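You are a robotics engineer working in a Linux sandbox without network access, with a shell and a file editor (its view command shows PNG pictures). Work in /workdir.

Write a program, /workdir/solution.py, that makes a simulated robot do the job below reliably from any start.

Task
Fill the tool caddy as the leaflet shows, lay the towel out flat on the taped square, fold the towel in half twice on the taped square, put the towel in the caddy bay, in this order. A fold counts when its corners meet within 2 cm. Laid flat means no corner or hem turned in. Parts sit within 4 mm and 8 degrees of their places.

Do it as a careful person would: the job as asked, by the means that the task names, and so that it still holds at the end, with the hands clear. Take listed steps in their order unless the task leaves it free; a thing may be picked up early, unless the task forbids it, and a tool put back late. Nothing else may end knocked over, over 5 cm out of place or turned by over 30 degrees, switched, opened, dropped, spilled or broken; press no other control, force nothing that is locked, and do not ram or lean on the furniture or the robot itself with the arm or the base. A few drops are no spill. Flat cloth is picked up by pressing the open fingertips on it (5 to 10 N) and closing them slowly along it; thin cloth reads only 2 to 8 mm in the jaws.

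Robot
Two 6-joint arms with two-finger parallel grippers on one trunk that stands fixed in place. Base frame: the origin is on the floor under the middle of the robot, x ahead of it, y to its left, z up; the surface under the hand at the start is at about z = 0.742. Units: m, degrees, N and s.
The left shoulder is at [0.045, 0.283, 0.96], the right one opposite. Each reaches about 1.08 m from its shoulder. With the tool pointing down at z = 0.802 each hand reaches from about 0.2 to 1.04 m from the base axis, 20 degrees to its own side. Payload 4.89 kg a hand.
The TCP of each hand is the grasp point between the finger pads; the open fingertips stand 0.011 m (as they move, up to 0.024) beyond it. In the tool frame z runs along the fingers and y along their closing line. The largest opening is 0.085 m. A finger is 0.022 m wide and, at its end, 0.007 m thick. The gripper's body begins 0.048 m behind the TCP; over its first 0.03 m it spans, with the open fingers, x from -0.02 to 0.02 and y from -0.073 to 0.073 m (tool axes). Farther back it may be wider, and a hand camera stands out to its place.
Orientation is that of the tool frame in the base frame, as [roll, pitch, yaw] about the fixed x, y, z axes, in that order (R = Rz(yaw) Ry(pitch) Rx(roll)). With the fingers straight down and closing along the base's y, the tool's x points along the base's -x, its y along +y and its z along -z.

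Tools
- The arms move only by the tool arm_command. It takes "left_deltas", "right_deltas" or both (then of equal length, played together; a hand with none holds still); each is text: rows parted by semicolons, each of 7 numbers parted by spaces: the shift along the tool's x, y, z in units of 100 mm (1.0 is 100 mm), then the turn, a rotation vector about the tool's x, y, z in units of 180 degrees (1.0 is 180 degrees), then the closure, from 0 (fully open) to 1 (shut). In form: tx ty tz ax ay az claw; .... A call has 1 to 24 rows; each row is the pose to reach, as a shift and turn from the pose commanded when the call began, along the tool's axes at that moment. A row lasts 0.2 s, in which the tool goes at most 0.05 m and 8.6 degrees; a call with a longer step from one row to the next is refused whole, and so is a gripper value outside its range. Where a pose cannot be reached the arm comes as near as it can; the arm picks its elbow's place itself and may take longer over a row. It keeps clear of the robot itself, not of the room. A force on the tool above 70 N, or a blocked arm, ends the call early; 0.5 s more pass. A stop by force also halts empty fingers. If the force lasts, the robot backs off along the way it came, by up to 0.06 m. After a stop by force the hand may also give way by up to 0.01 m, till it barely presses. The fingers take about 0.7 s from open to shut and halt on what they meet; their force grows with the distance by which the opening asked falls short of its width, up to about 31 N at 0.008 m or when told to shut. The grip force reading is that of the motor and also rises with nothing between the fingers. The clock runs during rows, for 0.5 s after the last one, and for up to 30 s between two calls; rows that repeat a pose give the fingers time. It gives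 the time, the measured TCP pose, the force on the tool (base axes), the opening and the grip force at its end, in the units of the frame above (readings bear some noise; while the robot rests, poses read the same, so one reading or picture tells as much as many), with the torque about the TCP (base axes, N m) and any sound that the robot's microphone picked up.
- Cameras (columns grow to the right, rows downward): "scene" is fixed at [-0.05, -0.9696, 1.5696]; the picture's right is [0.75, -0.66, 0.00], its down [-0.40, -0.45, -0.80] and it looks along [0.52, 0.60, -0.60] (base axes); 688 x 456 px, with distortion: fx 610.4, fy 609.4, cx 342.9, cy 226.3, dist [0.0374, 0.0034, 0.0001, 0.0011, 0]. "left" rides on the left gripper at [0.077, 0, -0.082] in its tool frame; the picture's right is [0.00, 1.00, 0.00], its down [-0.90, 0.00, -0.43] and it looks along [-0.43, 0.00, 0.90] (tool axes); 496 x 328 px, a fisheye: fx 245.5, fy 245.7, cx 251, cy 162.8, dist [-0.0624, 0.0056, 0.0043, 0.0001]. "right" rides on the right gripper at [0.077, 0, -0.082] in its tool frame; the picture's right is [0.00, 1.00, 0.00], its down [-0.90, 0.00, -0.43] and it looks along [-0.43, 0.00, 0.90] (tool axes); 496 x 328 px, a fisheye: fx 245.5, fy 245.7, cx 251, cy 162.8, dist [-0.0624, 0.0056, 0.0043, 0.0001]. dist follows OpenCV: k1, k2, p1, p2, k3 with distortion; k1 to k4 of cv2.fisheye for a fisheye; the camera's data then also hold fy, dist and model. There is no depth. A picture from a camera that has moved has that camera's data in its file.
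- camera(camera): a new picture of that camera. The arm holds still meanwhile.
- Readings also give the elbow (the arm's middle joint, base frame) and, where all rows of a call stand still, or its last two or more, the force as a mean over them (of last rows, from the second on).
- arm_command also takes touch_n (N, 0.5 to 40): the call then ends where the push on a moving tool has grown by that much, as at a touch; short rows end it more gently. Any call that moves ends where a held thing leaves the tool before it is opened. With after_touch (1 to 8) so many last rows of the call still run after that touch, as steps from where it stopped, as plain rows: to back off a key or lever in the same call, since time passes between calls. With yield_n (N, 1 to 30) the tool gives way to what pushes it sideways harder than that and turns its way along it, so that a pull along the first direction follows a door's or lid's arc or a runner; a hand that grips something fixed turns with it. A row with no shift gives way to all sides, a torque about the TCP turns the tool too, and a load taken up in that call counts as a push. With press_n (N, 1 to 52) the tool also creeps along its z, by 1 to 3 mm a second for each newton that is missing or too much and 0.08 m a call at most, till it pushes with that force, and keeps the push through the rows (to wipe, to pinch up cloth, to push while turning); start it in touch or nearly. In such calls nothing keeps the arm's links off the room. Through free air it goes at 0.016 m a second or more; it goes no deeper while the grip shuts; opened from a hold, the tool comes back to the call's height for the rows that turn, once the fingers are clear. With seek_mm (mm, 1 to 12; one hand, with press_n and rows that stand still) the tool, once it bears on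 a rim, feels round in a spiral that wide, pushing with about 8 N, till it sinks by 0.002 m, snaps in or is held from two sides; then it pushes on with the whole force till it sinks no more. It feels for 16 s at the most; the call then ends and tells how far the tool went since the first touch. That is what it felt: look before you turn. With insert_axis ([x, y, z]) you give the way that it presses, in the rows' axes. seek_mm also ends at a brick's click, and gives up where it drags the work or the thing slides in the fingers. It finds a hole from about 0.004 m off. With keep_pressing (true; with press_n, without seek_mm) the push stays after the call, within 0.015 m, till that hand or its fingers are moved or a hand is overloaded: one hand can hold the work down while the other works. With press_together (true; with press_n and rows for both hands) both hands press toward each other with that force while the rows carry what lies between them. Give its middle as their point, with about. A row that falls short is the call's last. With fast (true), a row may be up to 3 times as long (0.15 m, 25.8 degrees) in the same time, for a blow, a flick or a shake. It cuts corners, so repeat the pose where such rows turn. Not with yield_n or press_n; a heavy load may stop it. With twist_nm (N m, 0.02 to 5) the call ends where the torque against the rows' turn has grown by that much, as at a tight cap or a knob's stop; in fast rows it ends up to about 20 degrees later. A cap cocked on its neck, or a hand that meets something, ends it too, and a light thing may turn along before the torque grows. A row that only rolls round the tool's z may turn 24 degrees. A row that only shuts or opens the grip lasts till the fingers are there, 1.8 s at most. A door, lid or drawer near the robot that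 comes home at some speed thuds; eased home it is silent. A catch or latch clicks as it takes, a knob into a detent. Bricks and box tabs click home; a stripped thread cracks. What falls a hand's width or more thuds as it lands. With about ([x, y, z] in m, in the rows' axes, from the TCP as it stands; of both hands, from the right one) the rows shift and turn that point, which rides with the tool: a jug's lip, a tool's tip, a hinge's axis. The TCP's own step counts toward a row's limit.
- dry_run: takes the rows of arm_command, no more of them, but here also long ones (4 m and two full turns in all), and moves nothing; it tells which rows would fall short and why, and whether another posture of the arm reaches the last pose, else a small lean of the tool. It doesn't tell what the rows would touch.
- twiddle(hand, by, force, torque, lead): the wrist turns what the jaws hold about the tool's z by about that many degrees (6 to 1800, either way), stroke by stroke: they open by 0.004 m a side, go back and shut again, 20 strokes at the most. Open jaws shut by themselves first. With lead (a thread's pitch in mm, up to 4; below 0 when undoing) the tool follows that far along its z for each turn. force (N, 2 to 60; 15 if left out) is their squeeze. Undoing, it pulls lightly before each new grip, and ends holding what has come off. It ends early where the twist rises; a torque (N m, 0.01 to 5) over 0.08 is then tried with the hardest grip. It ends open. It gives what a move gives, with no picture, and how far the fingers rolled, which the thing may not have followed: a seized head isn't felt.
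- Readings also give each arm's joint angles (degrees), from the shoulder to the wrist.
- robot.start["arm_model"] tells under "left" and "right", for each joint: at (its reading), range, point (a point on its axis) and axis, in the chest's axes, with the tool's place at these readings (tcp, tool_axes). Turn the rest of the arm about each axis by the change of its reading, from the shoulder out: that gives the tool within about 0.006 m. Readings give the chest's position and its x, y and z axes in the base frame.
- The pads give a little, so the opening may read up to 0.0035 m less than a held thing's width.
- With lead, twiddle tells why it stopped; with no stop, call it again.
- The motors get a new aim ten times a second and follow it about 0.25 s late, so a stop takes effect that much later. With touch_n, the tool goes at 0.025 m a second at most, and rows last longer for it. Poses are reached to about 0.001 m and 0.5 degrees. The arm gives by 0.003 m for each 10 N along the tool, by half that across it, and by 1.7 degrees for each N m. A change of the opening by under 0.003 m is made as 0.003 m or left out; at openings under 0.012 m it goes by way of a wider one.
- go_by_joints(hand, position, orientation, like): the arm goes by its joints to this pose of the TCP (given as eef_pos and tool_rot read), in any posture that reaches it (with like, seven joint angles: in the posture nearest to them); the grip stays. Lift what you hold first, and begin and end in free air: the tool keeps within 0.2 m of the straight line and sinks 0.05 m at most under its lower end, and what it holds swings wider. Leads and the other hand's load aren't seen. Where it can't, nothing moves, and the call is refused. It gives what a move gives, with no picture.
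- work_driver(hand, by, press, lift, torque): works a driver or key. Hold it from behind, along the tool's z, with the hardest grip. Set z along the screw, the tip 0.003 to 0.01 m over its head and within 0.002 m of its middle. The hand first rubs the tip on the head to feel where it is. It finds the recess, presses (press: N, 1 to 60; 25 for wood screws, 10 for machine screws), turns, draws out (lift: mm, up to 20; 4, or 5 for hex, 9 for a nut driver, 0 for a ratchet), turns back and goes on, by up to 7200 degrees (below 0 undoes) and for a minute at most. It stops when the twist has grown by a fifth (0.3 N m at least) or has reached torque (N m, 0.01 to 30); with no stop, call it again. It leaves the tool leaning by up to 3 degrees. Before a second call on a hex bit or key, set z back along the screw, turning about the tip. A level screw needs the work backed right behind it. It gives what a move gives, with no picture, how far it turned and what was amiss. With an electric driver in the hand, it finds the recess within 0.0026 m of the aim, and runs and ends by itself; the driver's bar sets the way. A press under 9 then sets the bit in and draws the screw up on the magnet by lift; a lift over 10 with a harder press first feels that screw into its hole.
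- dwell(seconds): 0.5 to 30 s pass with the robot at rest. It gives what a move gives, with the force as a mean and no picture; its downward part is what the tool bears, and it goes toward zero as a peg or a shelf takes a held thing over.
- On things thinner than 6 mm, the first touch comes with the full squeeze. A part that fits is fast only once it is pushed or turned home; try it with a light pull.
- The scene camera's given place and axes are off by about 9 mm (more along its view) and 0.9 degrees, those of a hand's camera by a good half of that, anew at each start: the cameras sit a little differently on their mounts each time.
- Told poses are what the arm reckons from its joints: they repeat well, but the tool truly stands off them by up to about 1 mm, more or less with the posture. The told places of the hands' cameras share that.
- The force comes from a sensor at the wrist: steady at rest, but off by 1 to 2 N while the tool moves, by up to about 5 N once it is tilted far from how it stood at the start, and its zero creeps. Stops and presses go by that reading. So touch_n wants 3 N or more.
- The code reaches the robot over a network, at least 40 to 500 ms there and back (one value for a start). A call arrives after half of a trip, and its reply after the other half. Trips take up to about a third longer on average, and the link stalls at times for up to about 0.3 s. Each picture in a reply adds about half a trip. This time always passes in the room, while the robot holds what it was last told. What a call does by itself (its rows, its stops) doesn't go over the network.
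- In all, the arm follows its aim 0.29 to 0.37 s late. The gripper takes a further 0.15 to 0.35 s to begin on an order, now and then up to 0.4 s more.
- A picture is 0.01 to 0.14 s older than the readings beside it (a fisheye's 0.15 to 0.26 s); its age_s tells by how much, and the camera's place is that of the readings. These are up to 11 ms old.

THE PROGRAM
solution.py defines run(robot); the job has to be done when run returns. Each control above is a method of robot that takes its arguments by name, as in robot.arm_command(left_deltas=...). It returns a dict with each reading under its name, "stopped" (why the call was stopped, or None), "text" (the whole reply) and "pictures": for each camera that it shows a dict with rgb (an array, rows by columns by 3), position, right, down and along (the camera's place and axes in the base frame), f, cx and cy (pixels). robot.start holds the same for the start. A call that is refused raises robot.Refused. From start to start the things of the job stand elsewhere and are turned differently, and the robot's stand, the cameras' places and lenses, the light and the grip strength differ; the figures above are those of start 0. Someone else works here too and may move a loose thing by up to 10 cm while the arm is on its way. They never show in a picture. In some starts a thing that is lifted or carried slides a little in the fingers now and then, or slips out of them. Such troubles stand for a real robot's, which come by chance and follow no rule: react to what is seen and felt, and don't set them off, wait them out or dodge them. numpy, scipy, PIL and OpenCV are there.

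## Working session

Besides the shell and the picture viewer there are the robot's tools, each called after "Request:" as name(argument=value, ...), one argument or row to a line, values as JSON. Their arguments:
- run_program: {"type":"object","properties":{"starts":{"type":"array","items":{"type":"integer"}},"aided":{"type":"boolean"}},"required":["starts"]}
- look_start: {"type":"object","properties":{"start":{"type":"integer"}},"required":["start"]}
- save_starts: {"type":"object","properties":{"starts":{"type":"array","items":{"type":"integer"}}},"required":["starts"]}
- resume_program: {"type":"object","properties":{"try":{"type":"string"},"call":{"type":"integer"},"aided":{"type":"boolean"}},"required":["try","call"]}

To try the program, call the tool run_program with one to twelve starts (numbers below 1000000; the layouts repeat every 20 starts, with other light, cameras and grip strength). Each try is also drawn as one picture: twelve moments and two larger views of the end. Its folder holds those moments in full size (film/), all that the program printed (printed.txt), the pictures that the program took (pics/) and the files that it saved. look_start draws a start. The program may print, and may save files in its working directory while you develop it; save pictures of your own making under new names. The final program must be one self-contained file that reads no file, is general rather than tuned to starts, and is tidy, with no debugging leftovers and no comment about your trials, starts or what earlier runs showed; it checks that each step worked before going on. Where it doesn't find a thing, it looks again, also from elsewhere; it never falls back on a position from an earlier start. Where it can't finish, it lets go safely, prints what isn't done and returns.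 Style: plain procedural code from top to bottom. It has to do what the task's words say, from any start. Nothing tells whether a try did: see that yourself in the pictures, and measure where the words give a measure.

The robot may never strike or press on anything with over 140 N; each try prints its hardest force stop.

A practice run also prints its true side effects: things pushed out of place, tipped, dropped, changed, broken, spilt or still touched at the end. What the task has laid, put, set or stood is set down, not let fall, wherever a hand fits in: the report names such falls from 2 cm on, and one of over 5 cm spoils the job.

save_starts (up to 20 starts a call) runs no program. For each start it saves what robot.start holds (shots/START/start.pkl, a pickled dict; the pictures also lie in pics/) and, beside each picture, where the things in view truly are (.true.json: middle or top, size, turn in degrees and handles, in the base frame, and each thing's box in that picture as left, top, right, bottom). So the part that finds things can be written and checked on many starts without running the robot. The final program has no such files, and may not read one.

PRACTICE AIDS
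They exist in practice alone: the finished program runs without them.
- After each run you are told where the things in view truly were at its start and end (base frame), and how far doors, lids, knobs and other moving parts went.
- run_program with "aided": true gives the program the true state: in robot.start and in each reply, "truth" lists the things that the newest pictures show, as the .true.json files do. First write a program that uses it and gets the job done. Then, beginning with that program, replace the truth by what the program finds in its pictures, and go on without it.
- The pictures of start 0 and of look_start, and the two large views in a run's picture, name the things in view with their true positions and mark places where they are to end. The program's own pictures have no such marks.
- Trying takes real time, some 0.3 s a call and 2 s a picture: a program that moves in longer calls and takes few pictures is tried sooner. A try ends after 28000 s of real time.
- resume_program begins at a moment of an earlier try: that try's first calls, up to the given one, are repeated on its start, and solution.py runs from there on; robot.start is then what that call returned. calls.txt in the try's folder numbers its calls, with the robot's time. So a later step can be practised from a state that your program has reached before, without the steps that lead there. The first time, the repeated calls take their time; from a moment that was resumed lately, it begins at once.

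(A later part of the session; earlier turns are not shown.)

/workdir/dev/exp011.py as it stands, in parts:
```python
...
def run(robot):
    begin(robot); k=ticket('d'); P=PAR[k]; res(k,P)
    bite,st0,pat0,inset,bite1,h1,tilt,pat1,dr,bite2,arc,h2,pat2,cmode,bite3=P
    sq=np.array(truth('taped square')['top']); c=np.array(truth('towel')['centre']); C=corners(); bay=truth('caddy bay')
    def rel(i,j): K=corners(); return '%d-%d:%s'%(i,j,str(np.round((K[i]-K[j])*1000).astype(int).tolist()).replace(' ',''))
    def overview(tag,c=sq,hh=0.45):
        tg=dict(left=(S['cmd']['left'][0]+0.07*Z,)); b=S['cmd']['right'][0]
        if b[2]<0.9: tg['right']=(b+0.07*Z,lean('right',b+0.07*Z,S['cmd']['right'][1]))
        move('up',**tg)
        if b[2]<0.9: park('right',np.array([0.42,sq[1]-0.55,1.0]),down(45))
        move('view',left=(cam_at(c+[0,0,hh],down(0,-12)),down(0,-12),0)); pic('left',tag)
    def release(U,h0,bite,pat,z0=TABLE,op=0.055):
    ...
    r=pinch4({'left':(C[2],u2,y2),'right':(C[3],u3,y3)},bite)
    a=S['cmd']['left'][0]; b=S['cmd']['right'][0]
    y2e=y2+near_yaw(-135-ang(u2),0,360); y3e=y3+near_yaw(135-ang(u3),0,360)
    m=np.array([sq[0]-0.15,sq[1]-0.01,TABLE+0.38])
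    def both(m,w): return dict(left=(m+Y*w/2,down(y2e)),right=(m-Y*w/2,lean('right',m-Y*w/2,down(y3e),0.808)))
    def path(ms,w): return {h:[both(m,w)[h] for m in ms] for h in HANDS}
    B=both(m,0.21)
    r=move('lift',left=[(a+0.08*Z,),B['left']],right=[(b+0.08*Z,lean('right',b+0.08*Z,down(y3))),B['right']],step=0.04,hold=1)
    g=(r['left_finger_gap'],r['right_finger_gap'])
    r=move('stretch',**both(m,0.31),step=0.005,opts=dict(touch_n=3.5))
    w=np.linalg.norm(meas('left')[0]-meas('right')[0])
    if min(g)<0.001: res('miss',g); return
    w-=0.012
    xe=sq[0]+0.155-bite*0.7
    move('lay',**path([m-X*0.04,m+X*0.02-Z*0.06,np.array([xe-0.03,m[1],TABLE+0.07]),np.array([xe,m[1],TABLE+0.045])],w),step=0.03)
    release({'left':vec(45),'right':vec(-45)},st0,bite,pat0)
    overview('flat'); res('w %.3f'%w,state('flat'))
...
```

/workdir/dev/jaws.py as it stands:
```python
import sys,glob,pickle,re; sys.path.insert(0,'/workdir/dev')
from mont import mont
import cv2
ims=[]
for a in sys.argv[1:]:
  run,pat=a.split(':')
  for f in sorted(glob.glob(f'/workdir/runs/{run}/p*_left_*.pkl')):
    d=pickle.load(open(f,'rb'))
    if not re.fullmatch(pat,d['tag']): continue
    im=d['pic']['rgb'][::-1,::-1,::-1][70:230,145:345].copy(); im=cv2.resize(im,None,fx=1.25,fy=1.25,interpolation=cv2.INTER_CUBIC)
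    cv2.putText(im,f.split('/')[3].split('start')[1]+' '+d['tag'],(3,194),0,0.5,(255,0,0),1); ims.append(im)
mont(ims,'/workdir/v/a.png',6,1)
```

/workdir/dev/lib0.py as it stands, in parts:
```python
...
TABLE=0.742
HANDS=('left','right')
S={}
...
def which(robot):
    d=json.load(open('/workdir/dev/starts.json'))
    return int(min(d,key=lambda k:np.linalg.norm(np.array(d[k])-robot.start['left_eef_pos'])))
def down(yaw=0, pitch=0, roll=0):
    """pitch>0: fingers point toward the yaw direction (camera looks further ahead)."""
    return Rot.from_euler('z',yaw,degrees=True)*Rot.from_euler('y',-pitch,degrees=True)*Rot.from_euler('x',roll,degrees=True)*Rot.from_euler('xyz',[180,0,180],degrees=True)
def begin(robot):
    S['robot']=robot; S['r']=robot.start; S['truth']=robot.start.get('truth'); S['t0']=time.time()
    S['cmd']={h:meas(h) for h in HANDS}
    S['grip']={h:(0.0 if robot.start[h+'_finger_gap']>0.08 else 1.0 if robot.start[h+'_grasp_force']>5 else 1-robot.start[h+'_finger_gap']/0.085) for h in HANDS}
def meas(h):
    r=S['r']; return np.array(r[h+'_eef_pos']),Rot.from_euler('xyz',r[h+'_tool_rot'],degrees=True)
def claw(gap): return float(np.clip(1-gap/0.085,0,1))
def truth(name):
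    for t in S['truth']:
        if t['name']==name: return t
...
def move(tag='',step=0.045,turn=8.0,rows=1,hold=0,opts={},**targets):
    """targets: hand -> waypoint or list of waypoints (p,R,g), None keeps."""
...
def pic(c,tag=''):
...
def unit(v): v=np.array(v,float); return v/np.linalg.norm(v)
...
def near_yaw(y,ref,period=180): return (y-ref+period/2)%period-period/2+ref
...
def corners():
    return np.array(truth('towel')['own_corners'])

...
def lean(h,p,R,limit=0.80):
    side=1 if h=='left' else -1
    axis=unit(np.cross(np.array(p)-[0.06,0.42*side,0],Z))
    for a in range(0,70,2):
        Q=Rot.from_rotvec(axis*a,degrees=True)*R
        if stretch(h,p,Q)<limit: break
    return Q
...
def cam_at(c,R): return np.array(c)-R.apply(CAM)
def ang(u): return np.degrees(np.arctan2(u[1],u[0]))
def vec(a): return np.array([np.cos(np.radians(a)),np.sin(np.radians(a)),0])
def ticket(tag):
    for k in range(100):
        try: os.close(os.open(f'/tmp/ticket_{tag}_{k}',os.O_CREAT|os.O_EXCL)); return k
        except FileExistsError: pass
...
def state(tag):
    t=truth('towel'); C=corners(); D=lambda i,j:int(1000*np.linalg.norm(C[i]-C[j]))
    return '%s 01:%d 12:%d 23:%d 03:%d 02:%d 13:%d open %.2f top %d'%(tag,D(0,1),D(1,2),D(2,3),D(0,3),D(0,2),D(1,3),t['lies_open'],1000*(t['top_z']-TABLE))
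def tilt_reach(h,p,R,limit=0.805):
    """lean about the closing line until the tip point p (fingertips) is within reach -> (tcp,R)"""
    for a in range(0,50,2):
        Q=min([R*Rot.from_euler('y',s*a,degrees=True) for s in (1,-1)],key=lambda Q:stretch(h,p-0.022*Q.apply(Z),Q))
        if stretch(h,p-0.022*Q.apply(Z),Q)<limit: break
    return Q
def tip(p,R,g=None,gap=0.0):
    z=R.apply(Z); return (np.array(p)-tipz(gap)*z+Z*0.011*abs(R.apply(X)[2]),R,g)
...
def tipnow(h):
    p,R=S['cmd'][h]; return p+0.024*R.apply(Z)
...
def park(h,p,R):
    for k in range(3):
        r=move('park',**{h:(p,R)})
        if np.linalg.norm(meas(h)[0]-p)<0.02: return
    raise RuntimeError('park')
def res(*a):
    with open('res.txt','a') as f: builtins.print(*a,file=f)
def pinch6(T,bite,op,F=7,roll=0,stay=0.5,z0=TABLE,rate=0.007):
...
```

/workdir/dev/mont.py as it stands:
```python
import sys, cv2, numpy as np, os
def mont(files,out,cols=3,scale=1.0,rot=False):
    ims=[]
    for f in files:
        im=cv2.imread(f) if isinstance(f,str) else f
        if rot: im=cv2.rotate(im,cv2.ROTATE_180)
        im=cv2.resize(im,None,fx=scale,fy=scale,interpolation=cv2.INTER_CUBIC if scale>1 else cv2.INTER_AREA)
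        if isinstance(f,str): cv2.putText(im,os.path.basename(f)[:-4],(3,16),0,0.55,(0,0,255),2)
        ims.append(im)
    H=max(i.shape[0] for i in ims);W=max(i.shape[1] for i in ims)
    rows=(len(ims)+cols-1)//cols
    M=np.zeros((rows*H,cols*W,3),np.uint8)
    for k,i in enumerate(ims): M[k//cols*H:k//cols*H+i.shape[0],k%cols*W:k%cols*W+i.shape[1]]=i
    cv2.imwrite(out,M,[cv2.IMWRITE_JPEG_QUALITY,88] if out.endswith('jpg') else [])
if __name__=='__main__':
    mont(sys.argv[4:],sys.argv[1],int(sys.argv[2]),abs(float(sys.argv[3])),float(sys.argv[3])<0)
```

View /workdir/v/a.png

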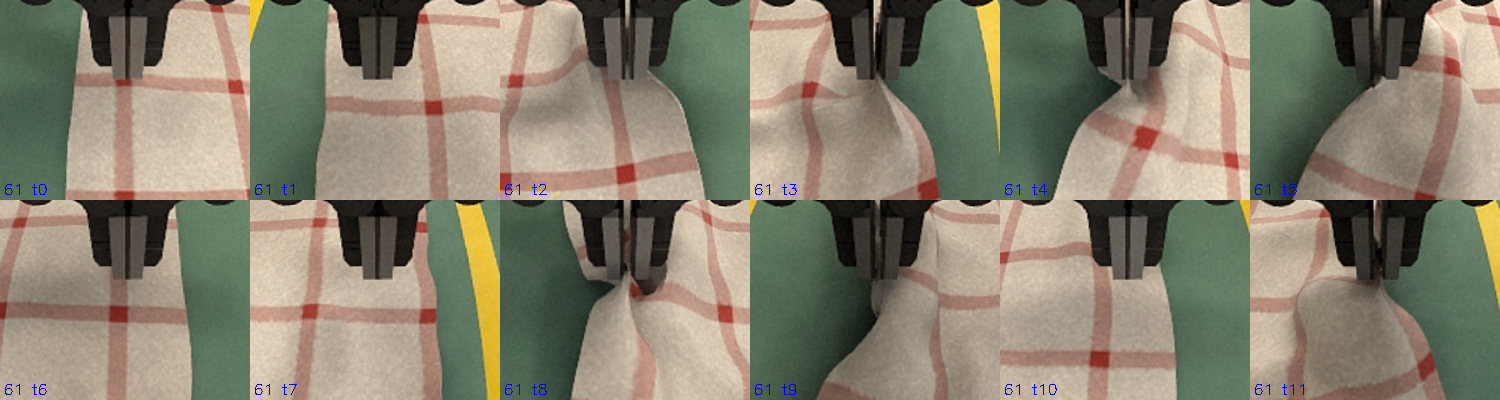

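```bash
cd /workdir
cat > solution.py <<'E'
import sys; sys.path.insert(0,'/workdir/dev')
from lib0 import *
#  lay: bite roll pat| fold1: inset bite roll h tilt pat | fold2: bite roll h tilt pat | carry: mode bite roll
PAR=[(0.025,4,0, 0.02,0.016,4,0.008,0,0,  0.018,5,0.012,0,0,'far',0.03,8),
     (0.025,4,5, 0.02,0.016,4,0.008,30,0, 0.018,5,0.012,30,0,'open',0.025,8),
     (0.025,7,0, 0.02,0.016,7,0.008,30,5, 0.018,8,0.012,45,0,'spine',0.03,8),
     (0.025,7,5, 0.02,0.02,4,0.008,0,5,   0.022,5,0.012,0,5,'far',0.04,8),
     (0.03,4,0, 0.02,0.02,4,0.008,30,0,   0.022,5,0.012,30,5,'open',0.035,8),
     (0.03,4,5, 0.02,0.02,7,0.008,30,5,   0.022,8,0.012,45,5,'spine',0.04,8),
     (0.03,7,0, 0.012,0.016,4,0.012,0,0,  0.018,8,0.016,0,5,'far',0.03,12),
     (0.03,7,5, 0.012,0.016,7,0.012,30,0, 0.018,8,0.016,30,5,'open',0.025,12),
     (0.02,4,0, 0.035,0.016,4,0.008,30,0, 0.026,5,0.012,30,0,'near',0.025,8),
     (0.02,7,5, 0.035,0.02,4,0.008,30,5,  0.026,8,0.012,45,0,'near',0.035,8),
     (0.036,4,5, 0.012,0.024,4,0.008,30,5, 0.014,5,0.012,30,0,'far',0.05,5),
     (0.036,7,5, 0.02,0.013,4,0.008,30,5, 0.022,3,0.012,60,0,'far',0.04,5)]
def run(robot):
    begin(robot); k=ticket('e'); P=PAR[k]; res(k,P)
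    bite,roll0,pat0,inset,bite1,roll1,h1,tilt1,pat1,bite2,roll2,h2,tilt2,pat2,cmode,bite3,roll3=P
    sq=np.array(truth('taped square')['top']); c=np.array(truth('towel')['centre']); C=corners(); bay=truth('caddy bay')
    def rel(i,j): K=corners(); return '%d-%d:%s'%(i,j,str(np.round((K[i]-K[j])*1000).astype(int).tolist()).replace(' ',''))
    def overview(tag,c=sq,hh=0.45):
        tg=dict(left=(S['cmd']['left'][0]+0.07*Z,)); b=S['cmd']['right'][0]
        if b[2]<0.9: tg['right']=(b+0.07*Z,lean('right',b+0.07*Z,S['cmd']['right'][1]))
        move('up',**tg)
        if b[2]<0.9: park('right',np.array([0.42,sq[1]-0.55,1.0]),down(45))
        move('view',left=(cam_at(c+[0,0,hh],down(0,-12)),down(0,-12),0)); pic('left',tag)
    def grab(T,bite,roll,z0=TABLE):
        for k in range(3):
            r=pinch6(T,bite,bite+0.014,7,roll,z0=z0)
            bad={h:T[h] for h in T if r[h+'_finger_gap']<0.0007}
            if not bad: break
            res('   missed',list(bad),bite); T=bad; bite+=0.004
            move('up',**{h:(S['cmd'][h][0]+0.04*Z,None,claw(0.03)) for h in T})
        return r
    def release(U,bite,pat,z0=TABLE,op=0.016):
        move('open',**{h:(None,None,claw(op)) for h in U})
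        P0={h:tipnow(h) for h in U}; R={h:S['cmd'][h][1] for h in U}
        move('stroke',**{h:(lambda p:(p,lean(h,p,R[h],0.812)))(S['cmd'][h][0]+U[h]*(bite+op/2)+Z*0.003) for h in U},step=0.008)
        if pat:
            at=lambda h,z,g:(lambda p:tip(p,tilt_reach(h,p,down(Y0[h]),0.81),g))((P0[h]+U[h]*bite*0.3)*[1,1,0]+Z*(z0+z))
            move('pat',**{h:[(lambda p:(p,lean(h,p,R[h],0.812)))(S['cmd'][h][0]+Z*0.02),at(h,0.035,1.0),at(h,0.02,1.0),at(h,0.003,1.0)] for h in U},step=0.02)
            move('pat',**{h:(None,) for h in U},rows=3,opts=dict(press_n=pat))
    u2=vec(ang(c-C[2])+12); u3=vec(ang(c-C[3])+10)
    y2=near_yaw(ang(u2)-90,0); y3=near_yaw(ang(u3)-90,40)
    r=grab({'left':(C[2],u2,y2),'right':(C[3],u3,y3)},bite,roll0)
    a=S['cmd']['left'][0]; b=S['cmd']['right'][0]
    y2e=y2+near_yaw(-135-ang(u2),0,360); y3e=y3+near_yaw(135-ang(u3),0,360); Y0={'left':y2e,'right':y3e}
    m=np.array([sq[0]-0.15,sq[1]-0.01,TABLE+0.38])
    def both(m,w): return dict(left=(m+Y*w/2,down(y2e)),right=(m-Y*w/2,lean('right',m-Y*w/2,down(y3e),0.808)))
    def path(ms,w): return {h:[both(m,w)[h] for m in ms] for h in HANDS}
    B=both(m,0.22)
    r=move('lift',left=[(a+0.08*Z,),B['left']],right=[(b+0.08*Z,lean('right',b+0.08*Z,down(y3))),B['right']],step=0.04,hold=1)
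    g=(r['left_finger_gap'],r['right_finger_gap'])
    r=move('stretch',**both(m,0.31),step=0.005,opts=dict(touch_n=3.5))
    w=np.linalg.norm(meas('left')[0]-meas('right')[0])
    if min(g)<0.0007: res('miss',g); return
    w-=0.012
    xe=sq[0]+0.155-bite*0.7
    move('lay',**path([m-X*0.04,m+X*0.02-Z*0.06,np.array([xe-0.03,m[1],TABLE+0.07]),np.array([xe,m[1],TABLE+0.032])],w),step=0.03)
    release({'left':vec(45),'right':vec(-45)},bite,pat0,op=0.03)
    overview('flat'); res(g,'w %.3f'%w,state('flat'))
    C=corners(); ex=unit((C[2]-C[1]+C[3]-C[0])*[1,1,0]); ey=np.cross(Z,ex); a0=ang(ex)
    F2=C[1]+ex*0.351; F3=C[0]+ex*0.351
    T={'left':(F2-ey*inset,-ex,a0-90),'right':(F3+ey*inset,-ex,a0+90)}; Y0={h:T[h][2] for h in T}
    r=grab(T,bite1,roll1)
    G={h:tipnow(h) for h in T}; W={}
    for h,s,i,j in (('left',1,2,1),('right',-1,3,0)):
        end=C[j]+ex*bite1-s*ey*inset; end[2]=TABLE+h1
        W[h]=[]
        for f in np.linspace(0,1,9)[1:]:
            q=(1-np.cos(np.pi*f))/2*0.5+f*0.5
            p=G[h]+(end-G[h])*q+Z*0.125*np.sin(np.pi*f)-ey*s*0.002*np.sin(np.pi*f)
            R=Rot.from_rotvec(-ey*tilt1*q,degrees=True)*down(T[h][2]); R=lean(h,p-0.024*R.apply(Z),R,0.805)
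            W[h].append((p-0.024*R.apply(Z),R))
    r=move('fold',**W,step=0.025); g=(r['left_finger_gap'],r['right_finger_gap'])
    pic('left','held1')
    release({'left':-ex,'right':-ex},bite1,pat1)
    overview('fold1',sq-X*0.06,0.35); res(' f1',g,rel(2,1),rel(3,0),state('')[-6:])
    C=corners(); A=C[0]; B=C[1]; u=unit((B-A)*[1,1,0]); ex=np.cross(u,Z); a0=ang(ex); Y0={'left':a0}
    r=grab({'left':(A+ex*0.082,u,a0)},bite2,roll2)
    G=tipnow('left'); end=B+ex*0.082-u*bite2; end[2]=TABLE+h2; W=[]
    for f in np.linspace(0,1,9)[1:]:
        q=(1-np.cos(np.pi*f))/2*0.5+f*0.5
        R=Rot.from_rotvec(-ex*tilt2*q,degrees=True)*down(a0)
        W.append((G+(end-G)*q+Z*0.11*np.sin(np.pi*f)-0.024*R.apply(Z),R))
    r=move('fold',left=W,step=0.025); g=r['left_finger_gap']
    pic('left','held2')
    release({'left':u},bite2,pat2,z0=TABLE+0.002)
    overview('fold2',sq-X*0.06+u*0.06,0.3); b=1
    res(' f2',g,*[rel(i,b) for i in range(4) if i!=b],state('')[-15:])
    K=corners()[1]; LX,LY=0.174,0.143; v=-u; mid=K+ex*LX/2+v*LY/2
    e,u,yaw={'spine':(K+ex*LX*.5+v*LY,-v,a0),'open':(K+ex*LX*.45,v,a0),'near':(K+v*LY*.5,ex,a0-90),'far':(K+ex*LX+v*LY*.5,-ex,a0-90)}[cmode]
    r=grab({'left':(e,u,yaw)},bite3,roll3)
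    G=tipnow('left'); off=(G-mid)*[1,1,0]; end=np.array(bay['top'])+off+u*0.01+Z*0.012; R=down(yaw)
    L=2*np.linalg.norm(e-mid)-bite3
    r=move('lift',left=[tip(G+u*L*0.4+Z*L*0.6,R),tip(G+u*L*0.7+Z*(L+0.08),R)],step=0.03); pic('left','lift'); res(state(' lift'),r['left_finger_gap'])
    move('carry',left=[tip(end+u*L+Z*(L+0.065),R),tip(end+u*L+Z*(L+0.015),R),tip(end+u*L*0.5+Z*L*0.55,R),tip(end,R)],step=0.03)
    release({'left':-u},bite3*0.5,0,op=0.03)
    overview('bay',np.array(bay['top']),0.33); res(' bay',*[rel(i,b) for i in range(4) if i!=b],state('')[-15:])
E
rm -f /tmp/ticket_e_*; python3 -c "import solution"
```

```text
(no output)
```

Request:
run_program(
  starts=[1,21,41,61,81,101,121,141,161,181,201,221],
  aided=true,
)

```text
start 1: the program ran to its end; ended at 259 s after 130 calls; force stops 0; side effects: gk towel is still touched; picture: runs/014_start1/film.png
truly, at the start (base frame, m): tool caddy middle [0.624, -0.077, 0.756], turned -93.0 degrees; agate mortar middle [0.478, -0.285, 0.761], turned -90.0 degrees; brass sieve middle [0.551, -0.286, 0.76], turned -90.0 degrees; agate pestle middle [0.609, -0.286, 0.783], turned -90.0 degrees; powder brush middle [0.66, -0.286, 0.797], turned -90.0 degrees; micro spatula middle [0.711, -0.286, 0.802], turned -90.0 degrees; towel middle [0.535, 0.241, 0.759], its own corners [[0.491, 0.153, 0.743], [0.51, 0.292, 0.751], [0.501, 0.405, 0.743], [0.678, 0.206, 0.743]], 36% lying open; taped square top [0.65, 0.31, 0.742], turned -90.0 degrees; caddy bay top [0.588, -0.075, 0.746], turned -93.0 degrees; white drying tray middle [0.591, -0.286, 0.754], turned -90.0 degrees; grinding kit leaflet middle [0.919, -0.189, 0.875], turned -88.0 degrees
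truly, at the end (base frame, m): tool caddy middle [0.624, -0.077, 0.756], turned -93.0 degrees; agate mortar middle [0.478, -0.285, 0.761], turned -90.0 degrees; brass sieve middle [0.551, -0.286, 0.76], turned -90.0 degrees; agate pestle middle [0.609, -0.286, 0.783], turned -90.0 degrees; powder brush middle [0.66, -0.286, 0.797], turned -90.0 degrees; micro spatula middle [0.711, -0.286, 0.802], turned -90.0 degrees; towel middle [0.415, -0.246, 0.88], its own corners [[0.361, -0.225, 0.882], [0.433, -0.204, 0.812], [0.435, -0.186, 0.746], [0.352, -0.239, 0.778]], 12% lying open; taped square top [0.65, 0.31, 0.742], turned -90.0 degrees; caddy bay top [0.588, -0.075, 0.746], turned -93.0 degrees; white drying tray middle [0.591, -0.286, 0.754], turned -90.0 degrees

start 21: the program ran to its end; ended at 17 s after 7 calls; force stops 0; side effects: gk towel is still touched; picture: runs/014_start21/film.png
truly, at the start (base frame, m): tool caddy middle [0.624, -0.077, 0.756], turned -93.0 degrees; agate mortar middle [0.478, -0.285, 0.761], turned -90.0 degrees; brass sieve middle [0.551, -0.286, 0.76], turned -90.0 degrees; agate pestle middle [0.609, -0.286, 0.783], turned -90.0 degrees; powder brush middle [0.66, -0.286, 0.797], turned -90.0 degrees; micro spatula middle [0.711, -0.286, 0.802], turned -90.0 degrees; towel middle [0.535, 0.241, 0.759], its own corners [[0.491, 0.153, 0.743], [0.51, 0.292, 0.751], [0.501, 0.405, 0.743], [0.678, 0.206, 0.743]], 36% lying open; taped square top [0.65, 0.31, 0.742], turned -90.0 degrees; caddy bay top [0.588, -0.075, 0.746], turned -93.0 degrees; white drying tray middle [0.591, -0.286, 0.754], turned -90.0 degrees; grinding kit leaflet middle [0.919, -0.189, 0.875], turned -88.0 degrees
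truly, at the end (base frame, m): tool caddy middle [0.624, -0.077, 0.756], turned -93.0 degrees; agate mortar middle [0.478, -0.285, 0.761], turned -90.0 degrees; brass sieve middle [0.551, -0.286, 0.76], turned -90.0 degrees; agate pestle middle [0.609, -0.286, 0.783], turned -90.0 degrees; powder brush middle [0.66, -0.286, 0.797], turned -90.0 degrees; micro spatula middle [0.711, -0.286, 0.802], turned -90.0 degrees; towel middle [0.513, 0.172, 0.881], its own corners [[0.412, 0.115, 0.771], [0.521, 0.267, 0.743], [0.445, 0.137, 0.862], [0.516, 0.142, 1.09]], 15% lying open; taped square top [0.65, 0.31, 0.742], turned -90.0 degrees; caddy bay top [0.588, -0.075, 0.746], turned -93.0 degrees

start 41: the program ran to its end; ended at 50 s after 25 calls; force stops 0; side effects: none; picture: runs/014_start41/film.png
truly, at the start (base frame, m): tool caddy middle [0.624, -0.077, 0.756], turned -93.0 degrees; agate mortar middle [0.478, -0.285, 0.761], turned -90.0 degrees; brass sieve middle [0.551, -0.286, 0.76], turned -90.0 degrees; agate pestle middle [0.609, -0.286, 0.783], turned -90.0 degrees; powder brush middle [0.66, -0.286, 0.797], turned -90.0 degrees; micro spatula middle [0.711, -0.286, 0.802], turned -90.0 degrees; towel middle [0.535, 0.241, 0.759], its own corners [[0.491, 0.153, 0.743], [0.51, 0.292, 0.751], [0.501, 0.405, 0.743], [0.678, 0.206, 0.743]], 36% lying open; taped square top [0.65, 0.31, 0.742], turned -90.0 degrees; caddy bay top [0.588, -0.075, 0.746], turned -93.0 degrees; white drying tray middle [0.591, -0.286, 0.754], turned -90.0 degrees; grinding kit leaflet middle [0.919, -0.189, 0.875], turned -88.0 degrees
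truly, at the end (base frame, m): tool caddy middle [0.624, -0.077, 0.756], turned -93.0 degrees; agate mortar middle [0.478, -0.285, 0.761], turned -90.0 degrees; brass sieve middle [0.551, -0.286, 0.76], turned -90.0 degrees; agate pestle middle [0.609, -0.286, 0.783], turned -90.0 degrees; powder brush middle [0.66, -0.286, 0.797], turned -90.0 degrees; micro spatula middle [0.711, -0.286, 0.802], turned -90.0 degrees; towel middle [0.535, 0.24, 0.759], its own corners [[0.491, 0.152, 0.743], [0.511, 0.292, 0.752], [0.505, 0.399, 0.743], [0.654, 0.2, 0.743]], 34% lying open; taped square top [0.65, 0.31, 0.742], turned -90.0 degrees; caddy bay top [0.588, -0.075, 0.746], turned -93.0 degrees

start 61: the program ran to its end; ended at 154 s after 81 calls; force stops 0; side effects: none; picture: runs/014_start61/film.png
truly, at the start (base frame, m): tool caddy middle [0.624, -0.077, 0.756], turned -93.0 degrees; agate mortar middle [0.478, -0.285, 0.761], turned -90.0 degrees; brass sieve middle [0.551, -0.286, 0.76], turned -90.0 degrees; agate pestle middle [0.609, -0.286, 0.783], turned -90.0 degrees; powder brush middle [0.66, -0.286, 0.797], turned -90.0 degrees; micro spatula middle [0.711, -0.286, 0.802], turned -90.0 degrees; towel middle [0.535, 0.241, 0.759], its own corners [[0.491, 0.153, 0.743], [0.51, 0.292, 0.751], [0.501, 0.405, 0.743], [0.678, 0.206, 0.743]], 36% lying open; taped square top [0.65, 0.31, 0.742], turned -90.0 degrees; caddy bay top [0.588, -0.075, 0.746], turned -93.0 degrees; white drying tray middle [0.591, -0.286, 0.754], turned -90.0 degrees; grinding kit leaflet middle [0.919, -0.189, 0.875], turned -88.0 degrees
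truly, at the end (base frame, m): tool caddy middle [0.623, -0.048, 0.756], turned -99.0 degrees; agate mortar middle [0.478, -0.285, 0.761], turned -90.0 degrees; brass sieve middle [0.551, -0.286, 0.76], turned -90.0 degrees; agate pestle middle [0.609, -0.286, 0.783], turned -90.0 degrees; powder brush middle [0.66, -0.286, 0.797], turned -90.0 degrees; micro spatula middle [0.711, -0.286, 0.802], turned -90.0 degrees; towel middle [0.549, -0.048, 0.762], its own corners [[0.563, -0.119, 0.747], [0.423, 0.068, 0.743], [0.533, 0.002, 0.747], [0.558, -0.052, 0.75]], 36% lying open; taped square top [0.65, 0.31, 0.742], turned -90.0 degrees; caddy bay top [0.587, -0.042, 0.746], turned -99.0 degrees; white drying tray middle [0.591, -0.286, 0.754], turned -90.0 degrees; grinding kit leaflet middle [0.94, -0.191, 0.875], turned -93.0 degrees

start 81: the program ran to its end; ended at 31 s after 11 calls; force stops 0; side effects: gk towel is still touched; picture: runs/014_start81/film.png
truly, at the start (base frame, m): tool caddy middle [0.624, -0.077, 0.756], turned -93.0 degrees; agate mortar middle [0.478, -0.285, 0.761], turned -90.0 degrees; brass sieve middle [0.551, -0.286, 0.76], turned -90.0 degrees; agate pestle middle [0.609, -0.286, 0.783], turned -90.0 degrees; powder brush middle [0.66, -0.286, 0.797], turned -90.0 degrees; micro spatula middle [0.711, -0.286, 0.802], turned -90.0 degrees; towel middle [0.535, 0.241, 0.759], its own corners [[0.491, 0.153, 0.743], [0.51, 0.292, 0.751], [0.501, 0.405, 0.743], [0.678, 0.206, 0.743]], 36% lying open; taped square top [0.65, 0.31, 0.742], turned -90.0 degrees; caddy bay top [0.588, -0.075, 0.746], turned -93.0 degrees; white drying tray middle [0.591, -0.286, 0.754], turned -90.0 degrees
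truly, at the end (base frame, m): tool caddy middle [0.624, -0.077, 0.756], turned -93.0 degrees; agate mortar middle [0.478, -0.285, 0.761], turned -90.0 degrees; brass sieve middle [0.551, -0.286, 0.76], turned -90.0 degrees; agate pestle middle [0.609, -0.286, 0.783], turned -90.0 degrees; powder brush middle [0.66, -0.286, 0.797], turned -90.0 degrees; micro spatula middle [0.711, -0.286, 0.802], turned -90.0 degrees; towel middle [0.493, 0.439, 0.865], its own corners [[0.457, 0.303, 0.743], [0.497, 0.506, 0.76], [0.488, 0.466, 1.089], [0.463, 0.487, 0.82]], 20% lying open; taped square top [0.65, 0.31, 0.742], turned -90.0 degrees; caddy bay top [0.588, -0.075, 0.746], turned -93.0 degrees

start 101: the program ran to its end; ended at 184 s after 100 calls; force stops 0; side effects: none; picture: runs/014_start101/film.png
truly, at the start (base frame, m): tool caddy middle [0.624, -0.077, 0.756], turned -93.0 degrees; agate mortar middle [0.478, -0.285, 0.761], turned -90.0 degrees; brass sieve middle [0.551, -0.286, 0.76], turned -90.0 degrees; agate pestle middle [0.609, -0.286, 0.783], turned -90.0 degrees; powder brush middle [0.66, -0.286, 0.797], turned -90.0 degrees; micro spatula middle [0.711, -0.286, 0.802], turned -90.0 degrees; towel middle [0.535, 0.241, 0.759], its own corners [[0.491, 0.153, 0.743], [0.51, 0.292, 0.751], [0.501, 0.405, 0.743], [0.678, 0.206, 0.743]], 36% lying open; taped square top [0.65, 0.31, 0.742], turned -90.0 degrees; caddy bay top [0.588, -0.075, 0.746], turned -93.0 degrees; white drying tray middle [0.591, -0.286, 0.754], turned -90.0 degrees; grinding kit leaflet middle [0.919, -0.189, 0.875], turned -88.0 degrees
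truly, at the end (base frame, m): tool caddy middle [0.621, -0.082, 0.756], turned -94.0 degrees; agate mortar middle [0.478, -0.285, 0.761], turned -90.0 degrees; brass sieve middle [0.551, -0.286, 0.76], turned -90.0 degrees; agate pestle middle [0.609, -0.286, 0.783], turned -90.0 degrees; powder brush middle [0.66, -0.286, 0.797], turned -90.0 degrees; micro spatula middle [0.711, -0.286, 0.802], turned -90.0 degrees; towel middle [0.511, -0.005, 0.764], its own corners [[0.492, -0.069, 0.764], [0.481, 0.157, 0.743], [0.44, 0.089, 0.745], [0.62, -0.012, 0.75]], 37% lying open; taped square top [0.65, 0.31, 0.742], turned -90.0 degrees; caddy bay top [0.584, -0.079, 0.746], turned -94.0 degrees; white drying tray middle [0.591, -0.286, 0.754], turned -90.0 degrees; grinding kit leaflet middle [0.919, -0.189, 0.875], turned -88.0 degrees

start 121: the program ran to its end; ended at 50 s after 28 calls; force stops 0; side effects: none; picture: runs/014_start121/film.png
truly, at the start (base frame, m): tool caddy middle [0.624, -0.077, 0.756], turned -93.0 degrees; agate mortar middle [0.478, -0.285, 0.761], turned -90.0 degrees; brass sieve middle [0.551, -0.285, 0.76], turned -90.0 degrees; agate pestle middle [0.609, -0.286, 0.783], turned -90.0 degrees; powder brush middle [0.66, -0.286, 0.797], turned -90.0 degrees; micro spatula middle [0.711, -0.286, 0.802], turned -90.0 degrees; towel middle [0.535, 0.241, 0.759], its own corners [[0.491, 0.153, 0.743], [0.51, 0.293, 0.751], [0.5, 0.406, 0.743], [0.678, 0.207, 0.743]], 36% lying open; taped square top [0.65, 0.31, 0.742], turned -90.0 degrees; caddy bay top [0.588, -0.075, 0.746], turned -93.0 degrees; white drying tray middle [0.591, -0.286, 0.754], turned -90.0 degrees; grinding kit leaflet middle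 [0.919, -0.188, 0.875], turned -88.0 degrees
truly, at the end (base frame, m): tool caddy middle [0.624, -0.077, 0.756], turned -93.0 degrees; agate mortar middle [0.478, -0.285, 0.761], turned -90.0 degrees; brass sieve middle [0.551, -0.285, 0.76], turned -90.0 degrees; agate pestle middle [0.609, -0.286, 0.783], turned -90.0 degrees; powder brush middle [0.66, -0.286, 0.797], turned -90.0 degrees; micro spatula middle [0.711, -0.286, 0.802], turned -90.0 degrees; towel middle [0.535, 0.241, 0.759], its own corners [[0.491, 0.152, 0.743], [0.511, 0.292, 0.751], [0.505, 0.398, 0.743], [0.659, 0.202, 0.743]], 35% lying open; taped square top [0.65, 0.31, 0.742], turned -90.0 degrees; caddy bay top [0.588, -0.075, 0.746], turned -93.0 degrees

start 141: the program ran to its end; ended at 214 s after 115 calls; force stops 0; side effects: none; picture: runs/014_start141/film.png
truly, at the start (base frame, m): tool caddy middle [0.624, -0.077, 0.756], turned -93.0 degrees; agate mortar middle [0.478, -0.285, 0.761], turned -90.0 degrees; brass sieve middle [0.551, -0.286, 0.76], turned -90.0 degrees; agate pestle middle [0.609, -0.286, 0.783], turned -90.0 degrees; powder brush middle [0.66, -0.286, 0.797], turned -90.0 degrees; micro spatula middle [0.711, -0.286, 0.802], turned -90.0 degrees; towel middle [0.535, 0.241, 0.759], its own corners [[0.491, 0.153, 0.743], [0.51, 0.292, 0.751], [0.501, 0.405, 0.743], [0.678, 0.206, 0.743]], 36% lying open; taped square top [0.65, 0.31, 0.742], turned -90.0 degrees; caddy bay top [0.588, -0.075, 0.746], turned -93.0 degrees; white drying tray middle [0.591, -0.286, 0.754], turned -90.0 degrees; grinding kit leaflet middle [0.919, -0.189, 0.875], turned -88.0 degrees
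truly, at the end (base frame, m): tool caddy middle [0.624, -0.077, 0.756], turned -93.0 degrees; agate mortar middle [0.478, -0.285, 0.761], turned -90.0 degrees; brass sieve middle [0.551, -0.286, 0.76], turned -90.0 degrees; agate pestle middle [0.609, -0.286, 0.783], turned -90.0 degrees; powder brush middle [0.66, -0.286, 0.797], turned -90.0 degrees; micro spatula middle [0.711, -0.286, 0.802], turned -90.0 degrees; towel middle [0.597, -0.069, 0.766], its own corners [[0.471, -0.124, 0.747], [0.532, 0.014, 0.751], [0.626, -0.033, 0.747], [0.708, -0.021, 0.78]], 27% lying open; taped square top [0.65, 0.31, 0.742], turned -90.0 degrees; caddy bay top [0.588, -0.075, 0.746], turned -93.0 degrees; white drying tray middle [0.591, -0.286, 0.754], turned -90.0 degrees; grinding kit leaflet middle [0.919, -0.189, 0.875], turned -88.0 degrees

start 161: the program ran to its end; ended at 150 s after 82 calls; force stops 0; side effects: none; picture: runs/014_start161/film.png
truly, at the start (base frame, m): tool caddy middle [0.624, -0.077, 0.756], turned -93.0 degrees; agate mortar middle [0.478, -0.285, 0.761], turned -90.0 degrees; brass sieve middle [0.551, -0.286, 0.76], turned -90.0 degrees; agate pestle middle [0.609, -0.286, 0.783], turned -90.0 degrees; powder brush middle [0.66, -0.286, 0.797], turned -90.0 degrees; micro spatula middle [0.711, -0.286, 0.802], turned -90.0 degrees; towel middle [0.535, 0.241, 0.759], its own corners [[0.491, 0.153, 0.743], [0.51, 0.292, 0.751], [0.501, 0.405, 0.743], [0.678, 0.206, 0.743]], 36% lying open; taped square top [0.65, 0.31, 0.742], turned -90.0 degrees; caddy bay top [0.588, -0.075, 0.746], turned -93.0 degrees; white drying tray middle [0.591, -0.286, 0.754], turned -90.0 degrees; grinding kit leaflet middle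 [0.919, -0.189, 0.875], turned -88.0 degrees
truly, at the end (base frame, m): tool caddy middle [0.624, -0.077, 0.756], turned -93.0 degrees; agate mortar middle [0.478, -0.285, 0.761], turned -90.0 degrees; brass sieve middle [0.551, -0.286, 0.76], turned -90.0 degrees; agate pestle middle [0.609, -0.286, 0.783], turned -90.0 degrees; powder brush middle [0.66, -0.286, 0.797], turned -90.0 degrees; micro spatula middle [0.711, -0.286, 0.802], turned -90.0 degrees; towel middle [0.606, -0.041, 0.759], its own corners [[0.608, -0.102, 0.747], [0.518, 0.018, 0.747], [0.578, 0.118, 0.743], [0.552, 0.037, 0.762]], 37% lying open; taped square top [0.65, 0.31, 0.742], turned -90.0 degrees; caddy bay top [0.588, -0.075, 0.746], turned -93.0 degrees; white drying tray middle [0.591, -0.286, 0.754], turned -90.0 degrees; grinding kit leaflet middle [0.919, -0.189, 0.875], turned -88.0 degrees

start 181: the program ran to its end; ended at 180 s after 115 calls; force stops 1, the hardest at 70 N; side effects: none; picture: runs/014_start181/film.png
truly, at the start (base frame, m): tool caddy middle [0.624, -0.077, 0.756], turned -93.0 degrees; agate mortar middle [0.478, -0.285, 0.761], turned -90.0 degrees; brass sieve middle [0.551, -0.286, 0.76], turned -90.0 degrees; agate pestle middle [0.609, -0.286, 0.783], turned -90.0 degrees; powder brush middle [0.66, -0.286, 0.797], turned -90.0 degrees; micro spatula middle [0.711, -0.286, 0.802], turned -90.0 degrees; towel middle [0.535, 0.241, 0.759], its own corners [[0.491, 0.153, 0.743], [0.51, 0.292, 0.751], [0.501, 0.405, 0.743], [0.678, 0.206, 0.743]], 36% lying open; taped square top [0.65, 0.31, 0.742], turned -90.0 degrees; caddy bay top [0.588, -0.075, 0.746], turned -93.0 degrees; white drying tray middle [0.591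, -0.286, 0.754], turned -90.0 degrees; grinding kit leaflet middle [0.919, -0.189, 0.875], turned -88.0 degrees
truly, at the end (base frame, m): tool caddy middle [0.62, -0.052, 0.756], turned -98.0 degrees; agate mortar middle [0.478, -0.285, 0.761], turned -90.0 degrees; brass sieve middle [0.551, -0.286, 0.76], turned -90.0 degrees; agate pestle middle [0.609, -0.286, 0.783], turned -90.0 degrees; powder brush middle [0.66, -0.286, 0.797], turned -90.0 degrees; micro spatula middle [0.711, -0.286, 0.802], turned -90.0 degrees; towel middle [0.611, 0.176, 0.752], its own corners [[0.468, 0.092, 0.743], [0.56, 0.289, 0.743], [0.607, 0.083, 0.754], [0.796, 0.154, 0.743]], 43% lying open; taped square top [0.65, 0.31, 0.742], turned -90.0 degrees; caddy bay top [0.584, -0.047, 0.746], turned -98.0 degrees; white drying tray middle [0.591, -0.286, 0.754], turned -90.0 degrees; grinding kit leaflet middle [0.922, -0.189, 0.875], turned -88.0 degrees

start 201: the program ran to its end; ended at 165 s after 88 calls; force stops 0; side effects: none; picture: runs/014_start201/film.png
truly, at the start (base frame, m): tool caddy middle [0.624, -0.077, 0.756], turned -93.0 degrees; agate mortar middle [0.478, -0.285, 0.761], turned -90.0 degrees; brass sieve middle [0.551, -0.286, 0.76], turned -90.0 degrees; agate pestle middle [0.609, -0.286, 0.783], turned -90.0 degrees; powder brush middle [0.66, -0.286, 0.797], turned -90.0 degrees; micro spatula middle [0.711, -0.286, 0.802], turned -90.0 degrees; towel middle [0.535, 0.241, 0.759], its own corners [[0.491, 0.153, 0.743], [0.51, 0.292, 0.751], [0.501, 0.405, 0.743], [0.678, 0.206, 0.743]], 36% lying open; taped square top [0.65, 0.31, 0.742], turned -90.0 degrees; caddy bay top [0.588, -0.075, 0.746], turned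 -93.0 degrees; white drying tray middle [0.591, -0.286, 0.754], turned -90.0 degrees; grinding kit leaflet middle [0.919, -0.189, 0.875], turned -88.0 degrees
truly, at the end (base frame, m): tool caddy middle [0.607, -0.152, 0.756], turned -103.0 degrees; agate mortar middle [0.489, -0.34, 0.761], turned -126.0 degrees; brass sieve middle [0.548, -0.383, 0.76], turned -126.0 degrees; agate pestle middle [0.592, -0.42, 0.783], turned -127.0 degrees; powder brush middle [0.635, -0.448, 0.797], turned -122.0 degrees; micro spatula middle [0.676, -0.478, 0.802], turned -126.0 degrees; towel middle [0.643, 0.208, 0.748], its own corners [[0.539, 0.079, 0.744], [0.562, 0.312, 0.743], [0.669, 0.129, 0.743], [0.813, 0.231, 0.743]], 40% lying open; taped square top [0.65, 0.31, 0.742], turned -90.0 degrees; caddy bay top [0.571, -0.144, 0.746], turned -103.0 degrees; white drying tray middle [0.58, -0.407, 0.754], turned -126.0 degrees; grinding kit leaflet middle [0.958, -0.187, 0.875], turned -96.0 degrees

start 221: the program ran to its end; ended at 147 s after 74 calls; force stops 1, the hardest at 70 N; side effects: none; picture: runs/014_start221/film.png
truly, at the start (base frame, m): tool caddy middle [0.624, -0.077, 0.756], turned -93.0 degrees; agate mortar middle [0.478, -0.285, 0.761], turned -90.0 degrees; brass sieve middle [0.551, -0.286, 0.76], turned -90.0 degrees; agate pestle middle [0.609, -0.286, 0.783], turned -90.0 degrees; powder brush middle [0.66, -0.286, 0.797], turned -90.0 degrees; micro spatula middle [0.711, -0.286, 0.802], turned -90.0 degrees; towel middle [0.535, 0.241, 0.759], its own corners [[0.491, 0.153, 0.743], [0.51, 0.292, 0.751], [0.501, 0.405, 0.743], [0.678, 0.206, 0.743]], 36% lying open; taped square top [0.65, 0.31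, 0.742], turned -90.0 degrees; caddy bay top [0.588, -0.075, 0.746], turned -93.0 degrees; white drying tray middle [0.591, -0.286, 0.754], turned -90.0 degrees
truly, at the end (base frame, m): tool caddy middle [0.624, -0.077, 0.756], turned -93.0 degrees; agate mortar middle [0.478, -0.285, 0.761], turned -90.0 degrees; brass sieve middle [0.551, -0.286, 0.76], turned -90.0 degrees; agate pestle middle [0.609, -0.286, 0.783], turned -90.0 degrees; powder brush middle [0.66, -0.286, 0.797], turned -90.0 degrees; micro spatula middle [0.711, -0.286, 0.802], turned -90.0 degrees; towel middle [0.514, 0.356, 0.75], its own corners [[0.522, 0.259, 0.747], [0.448, 0.434, 0.743], [0.476, 0.431, 0.761], [0.497, 0.391, 0.748]], 26% lying open; taped square top [0.65, 0.31, 0.742], turned -90.0 degrees; caddy bay top [0.588, -0.075, 0.746], turned -93.0 degrees; white drying tray middle [0.591, -0.286, 0.754], turned -90.0 degrees; grinding kit leaflet middle [0.919, -0.189, 0.875], turned -88.0 degrees
```

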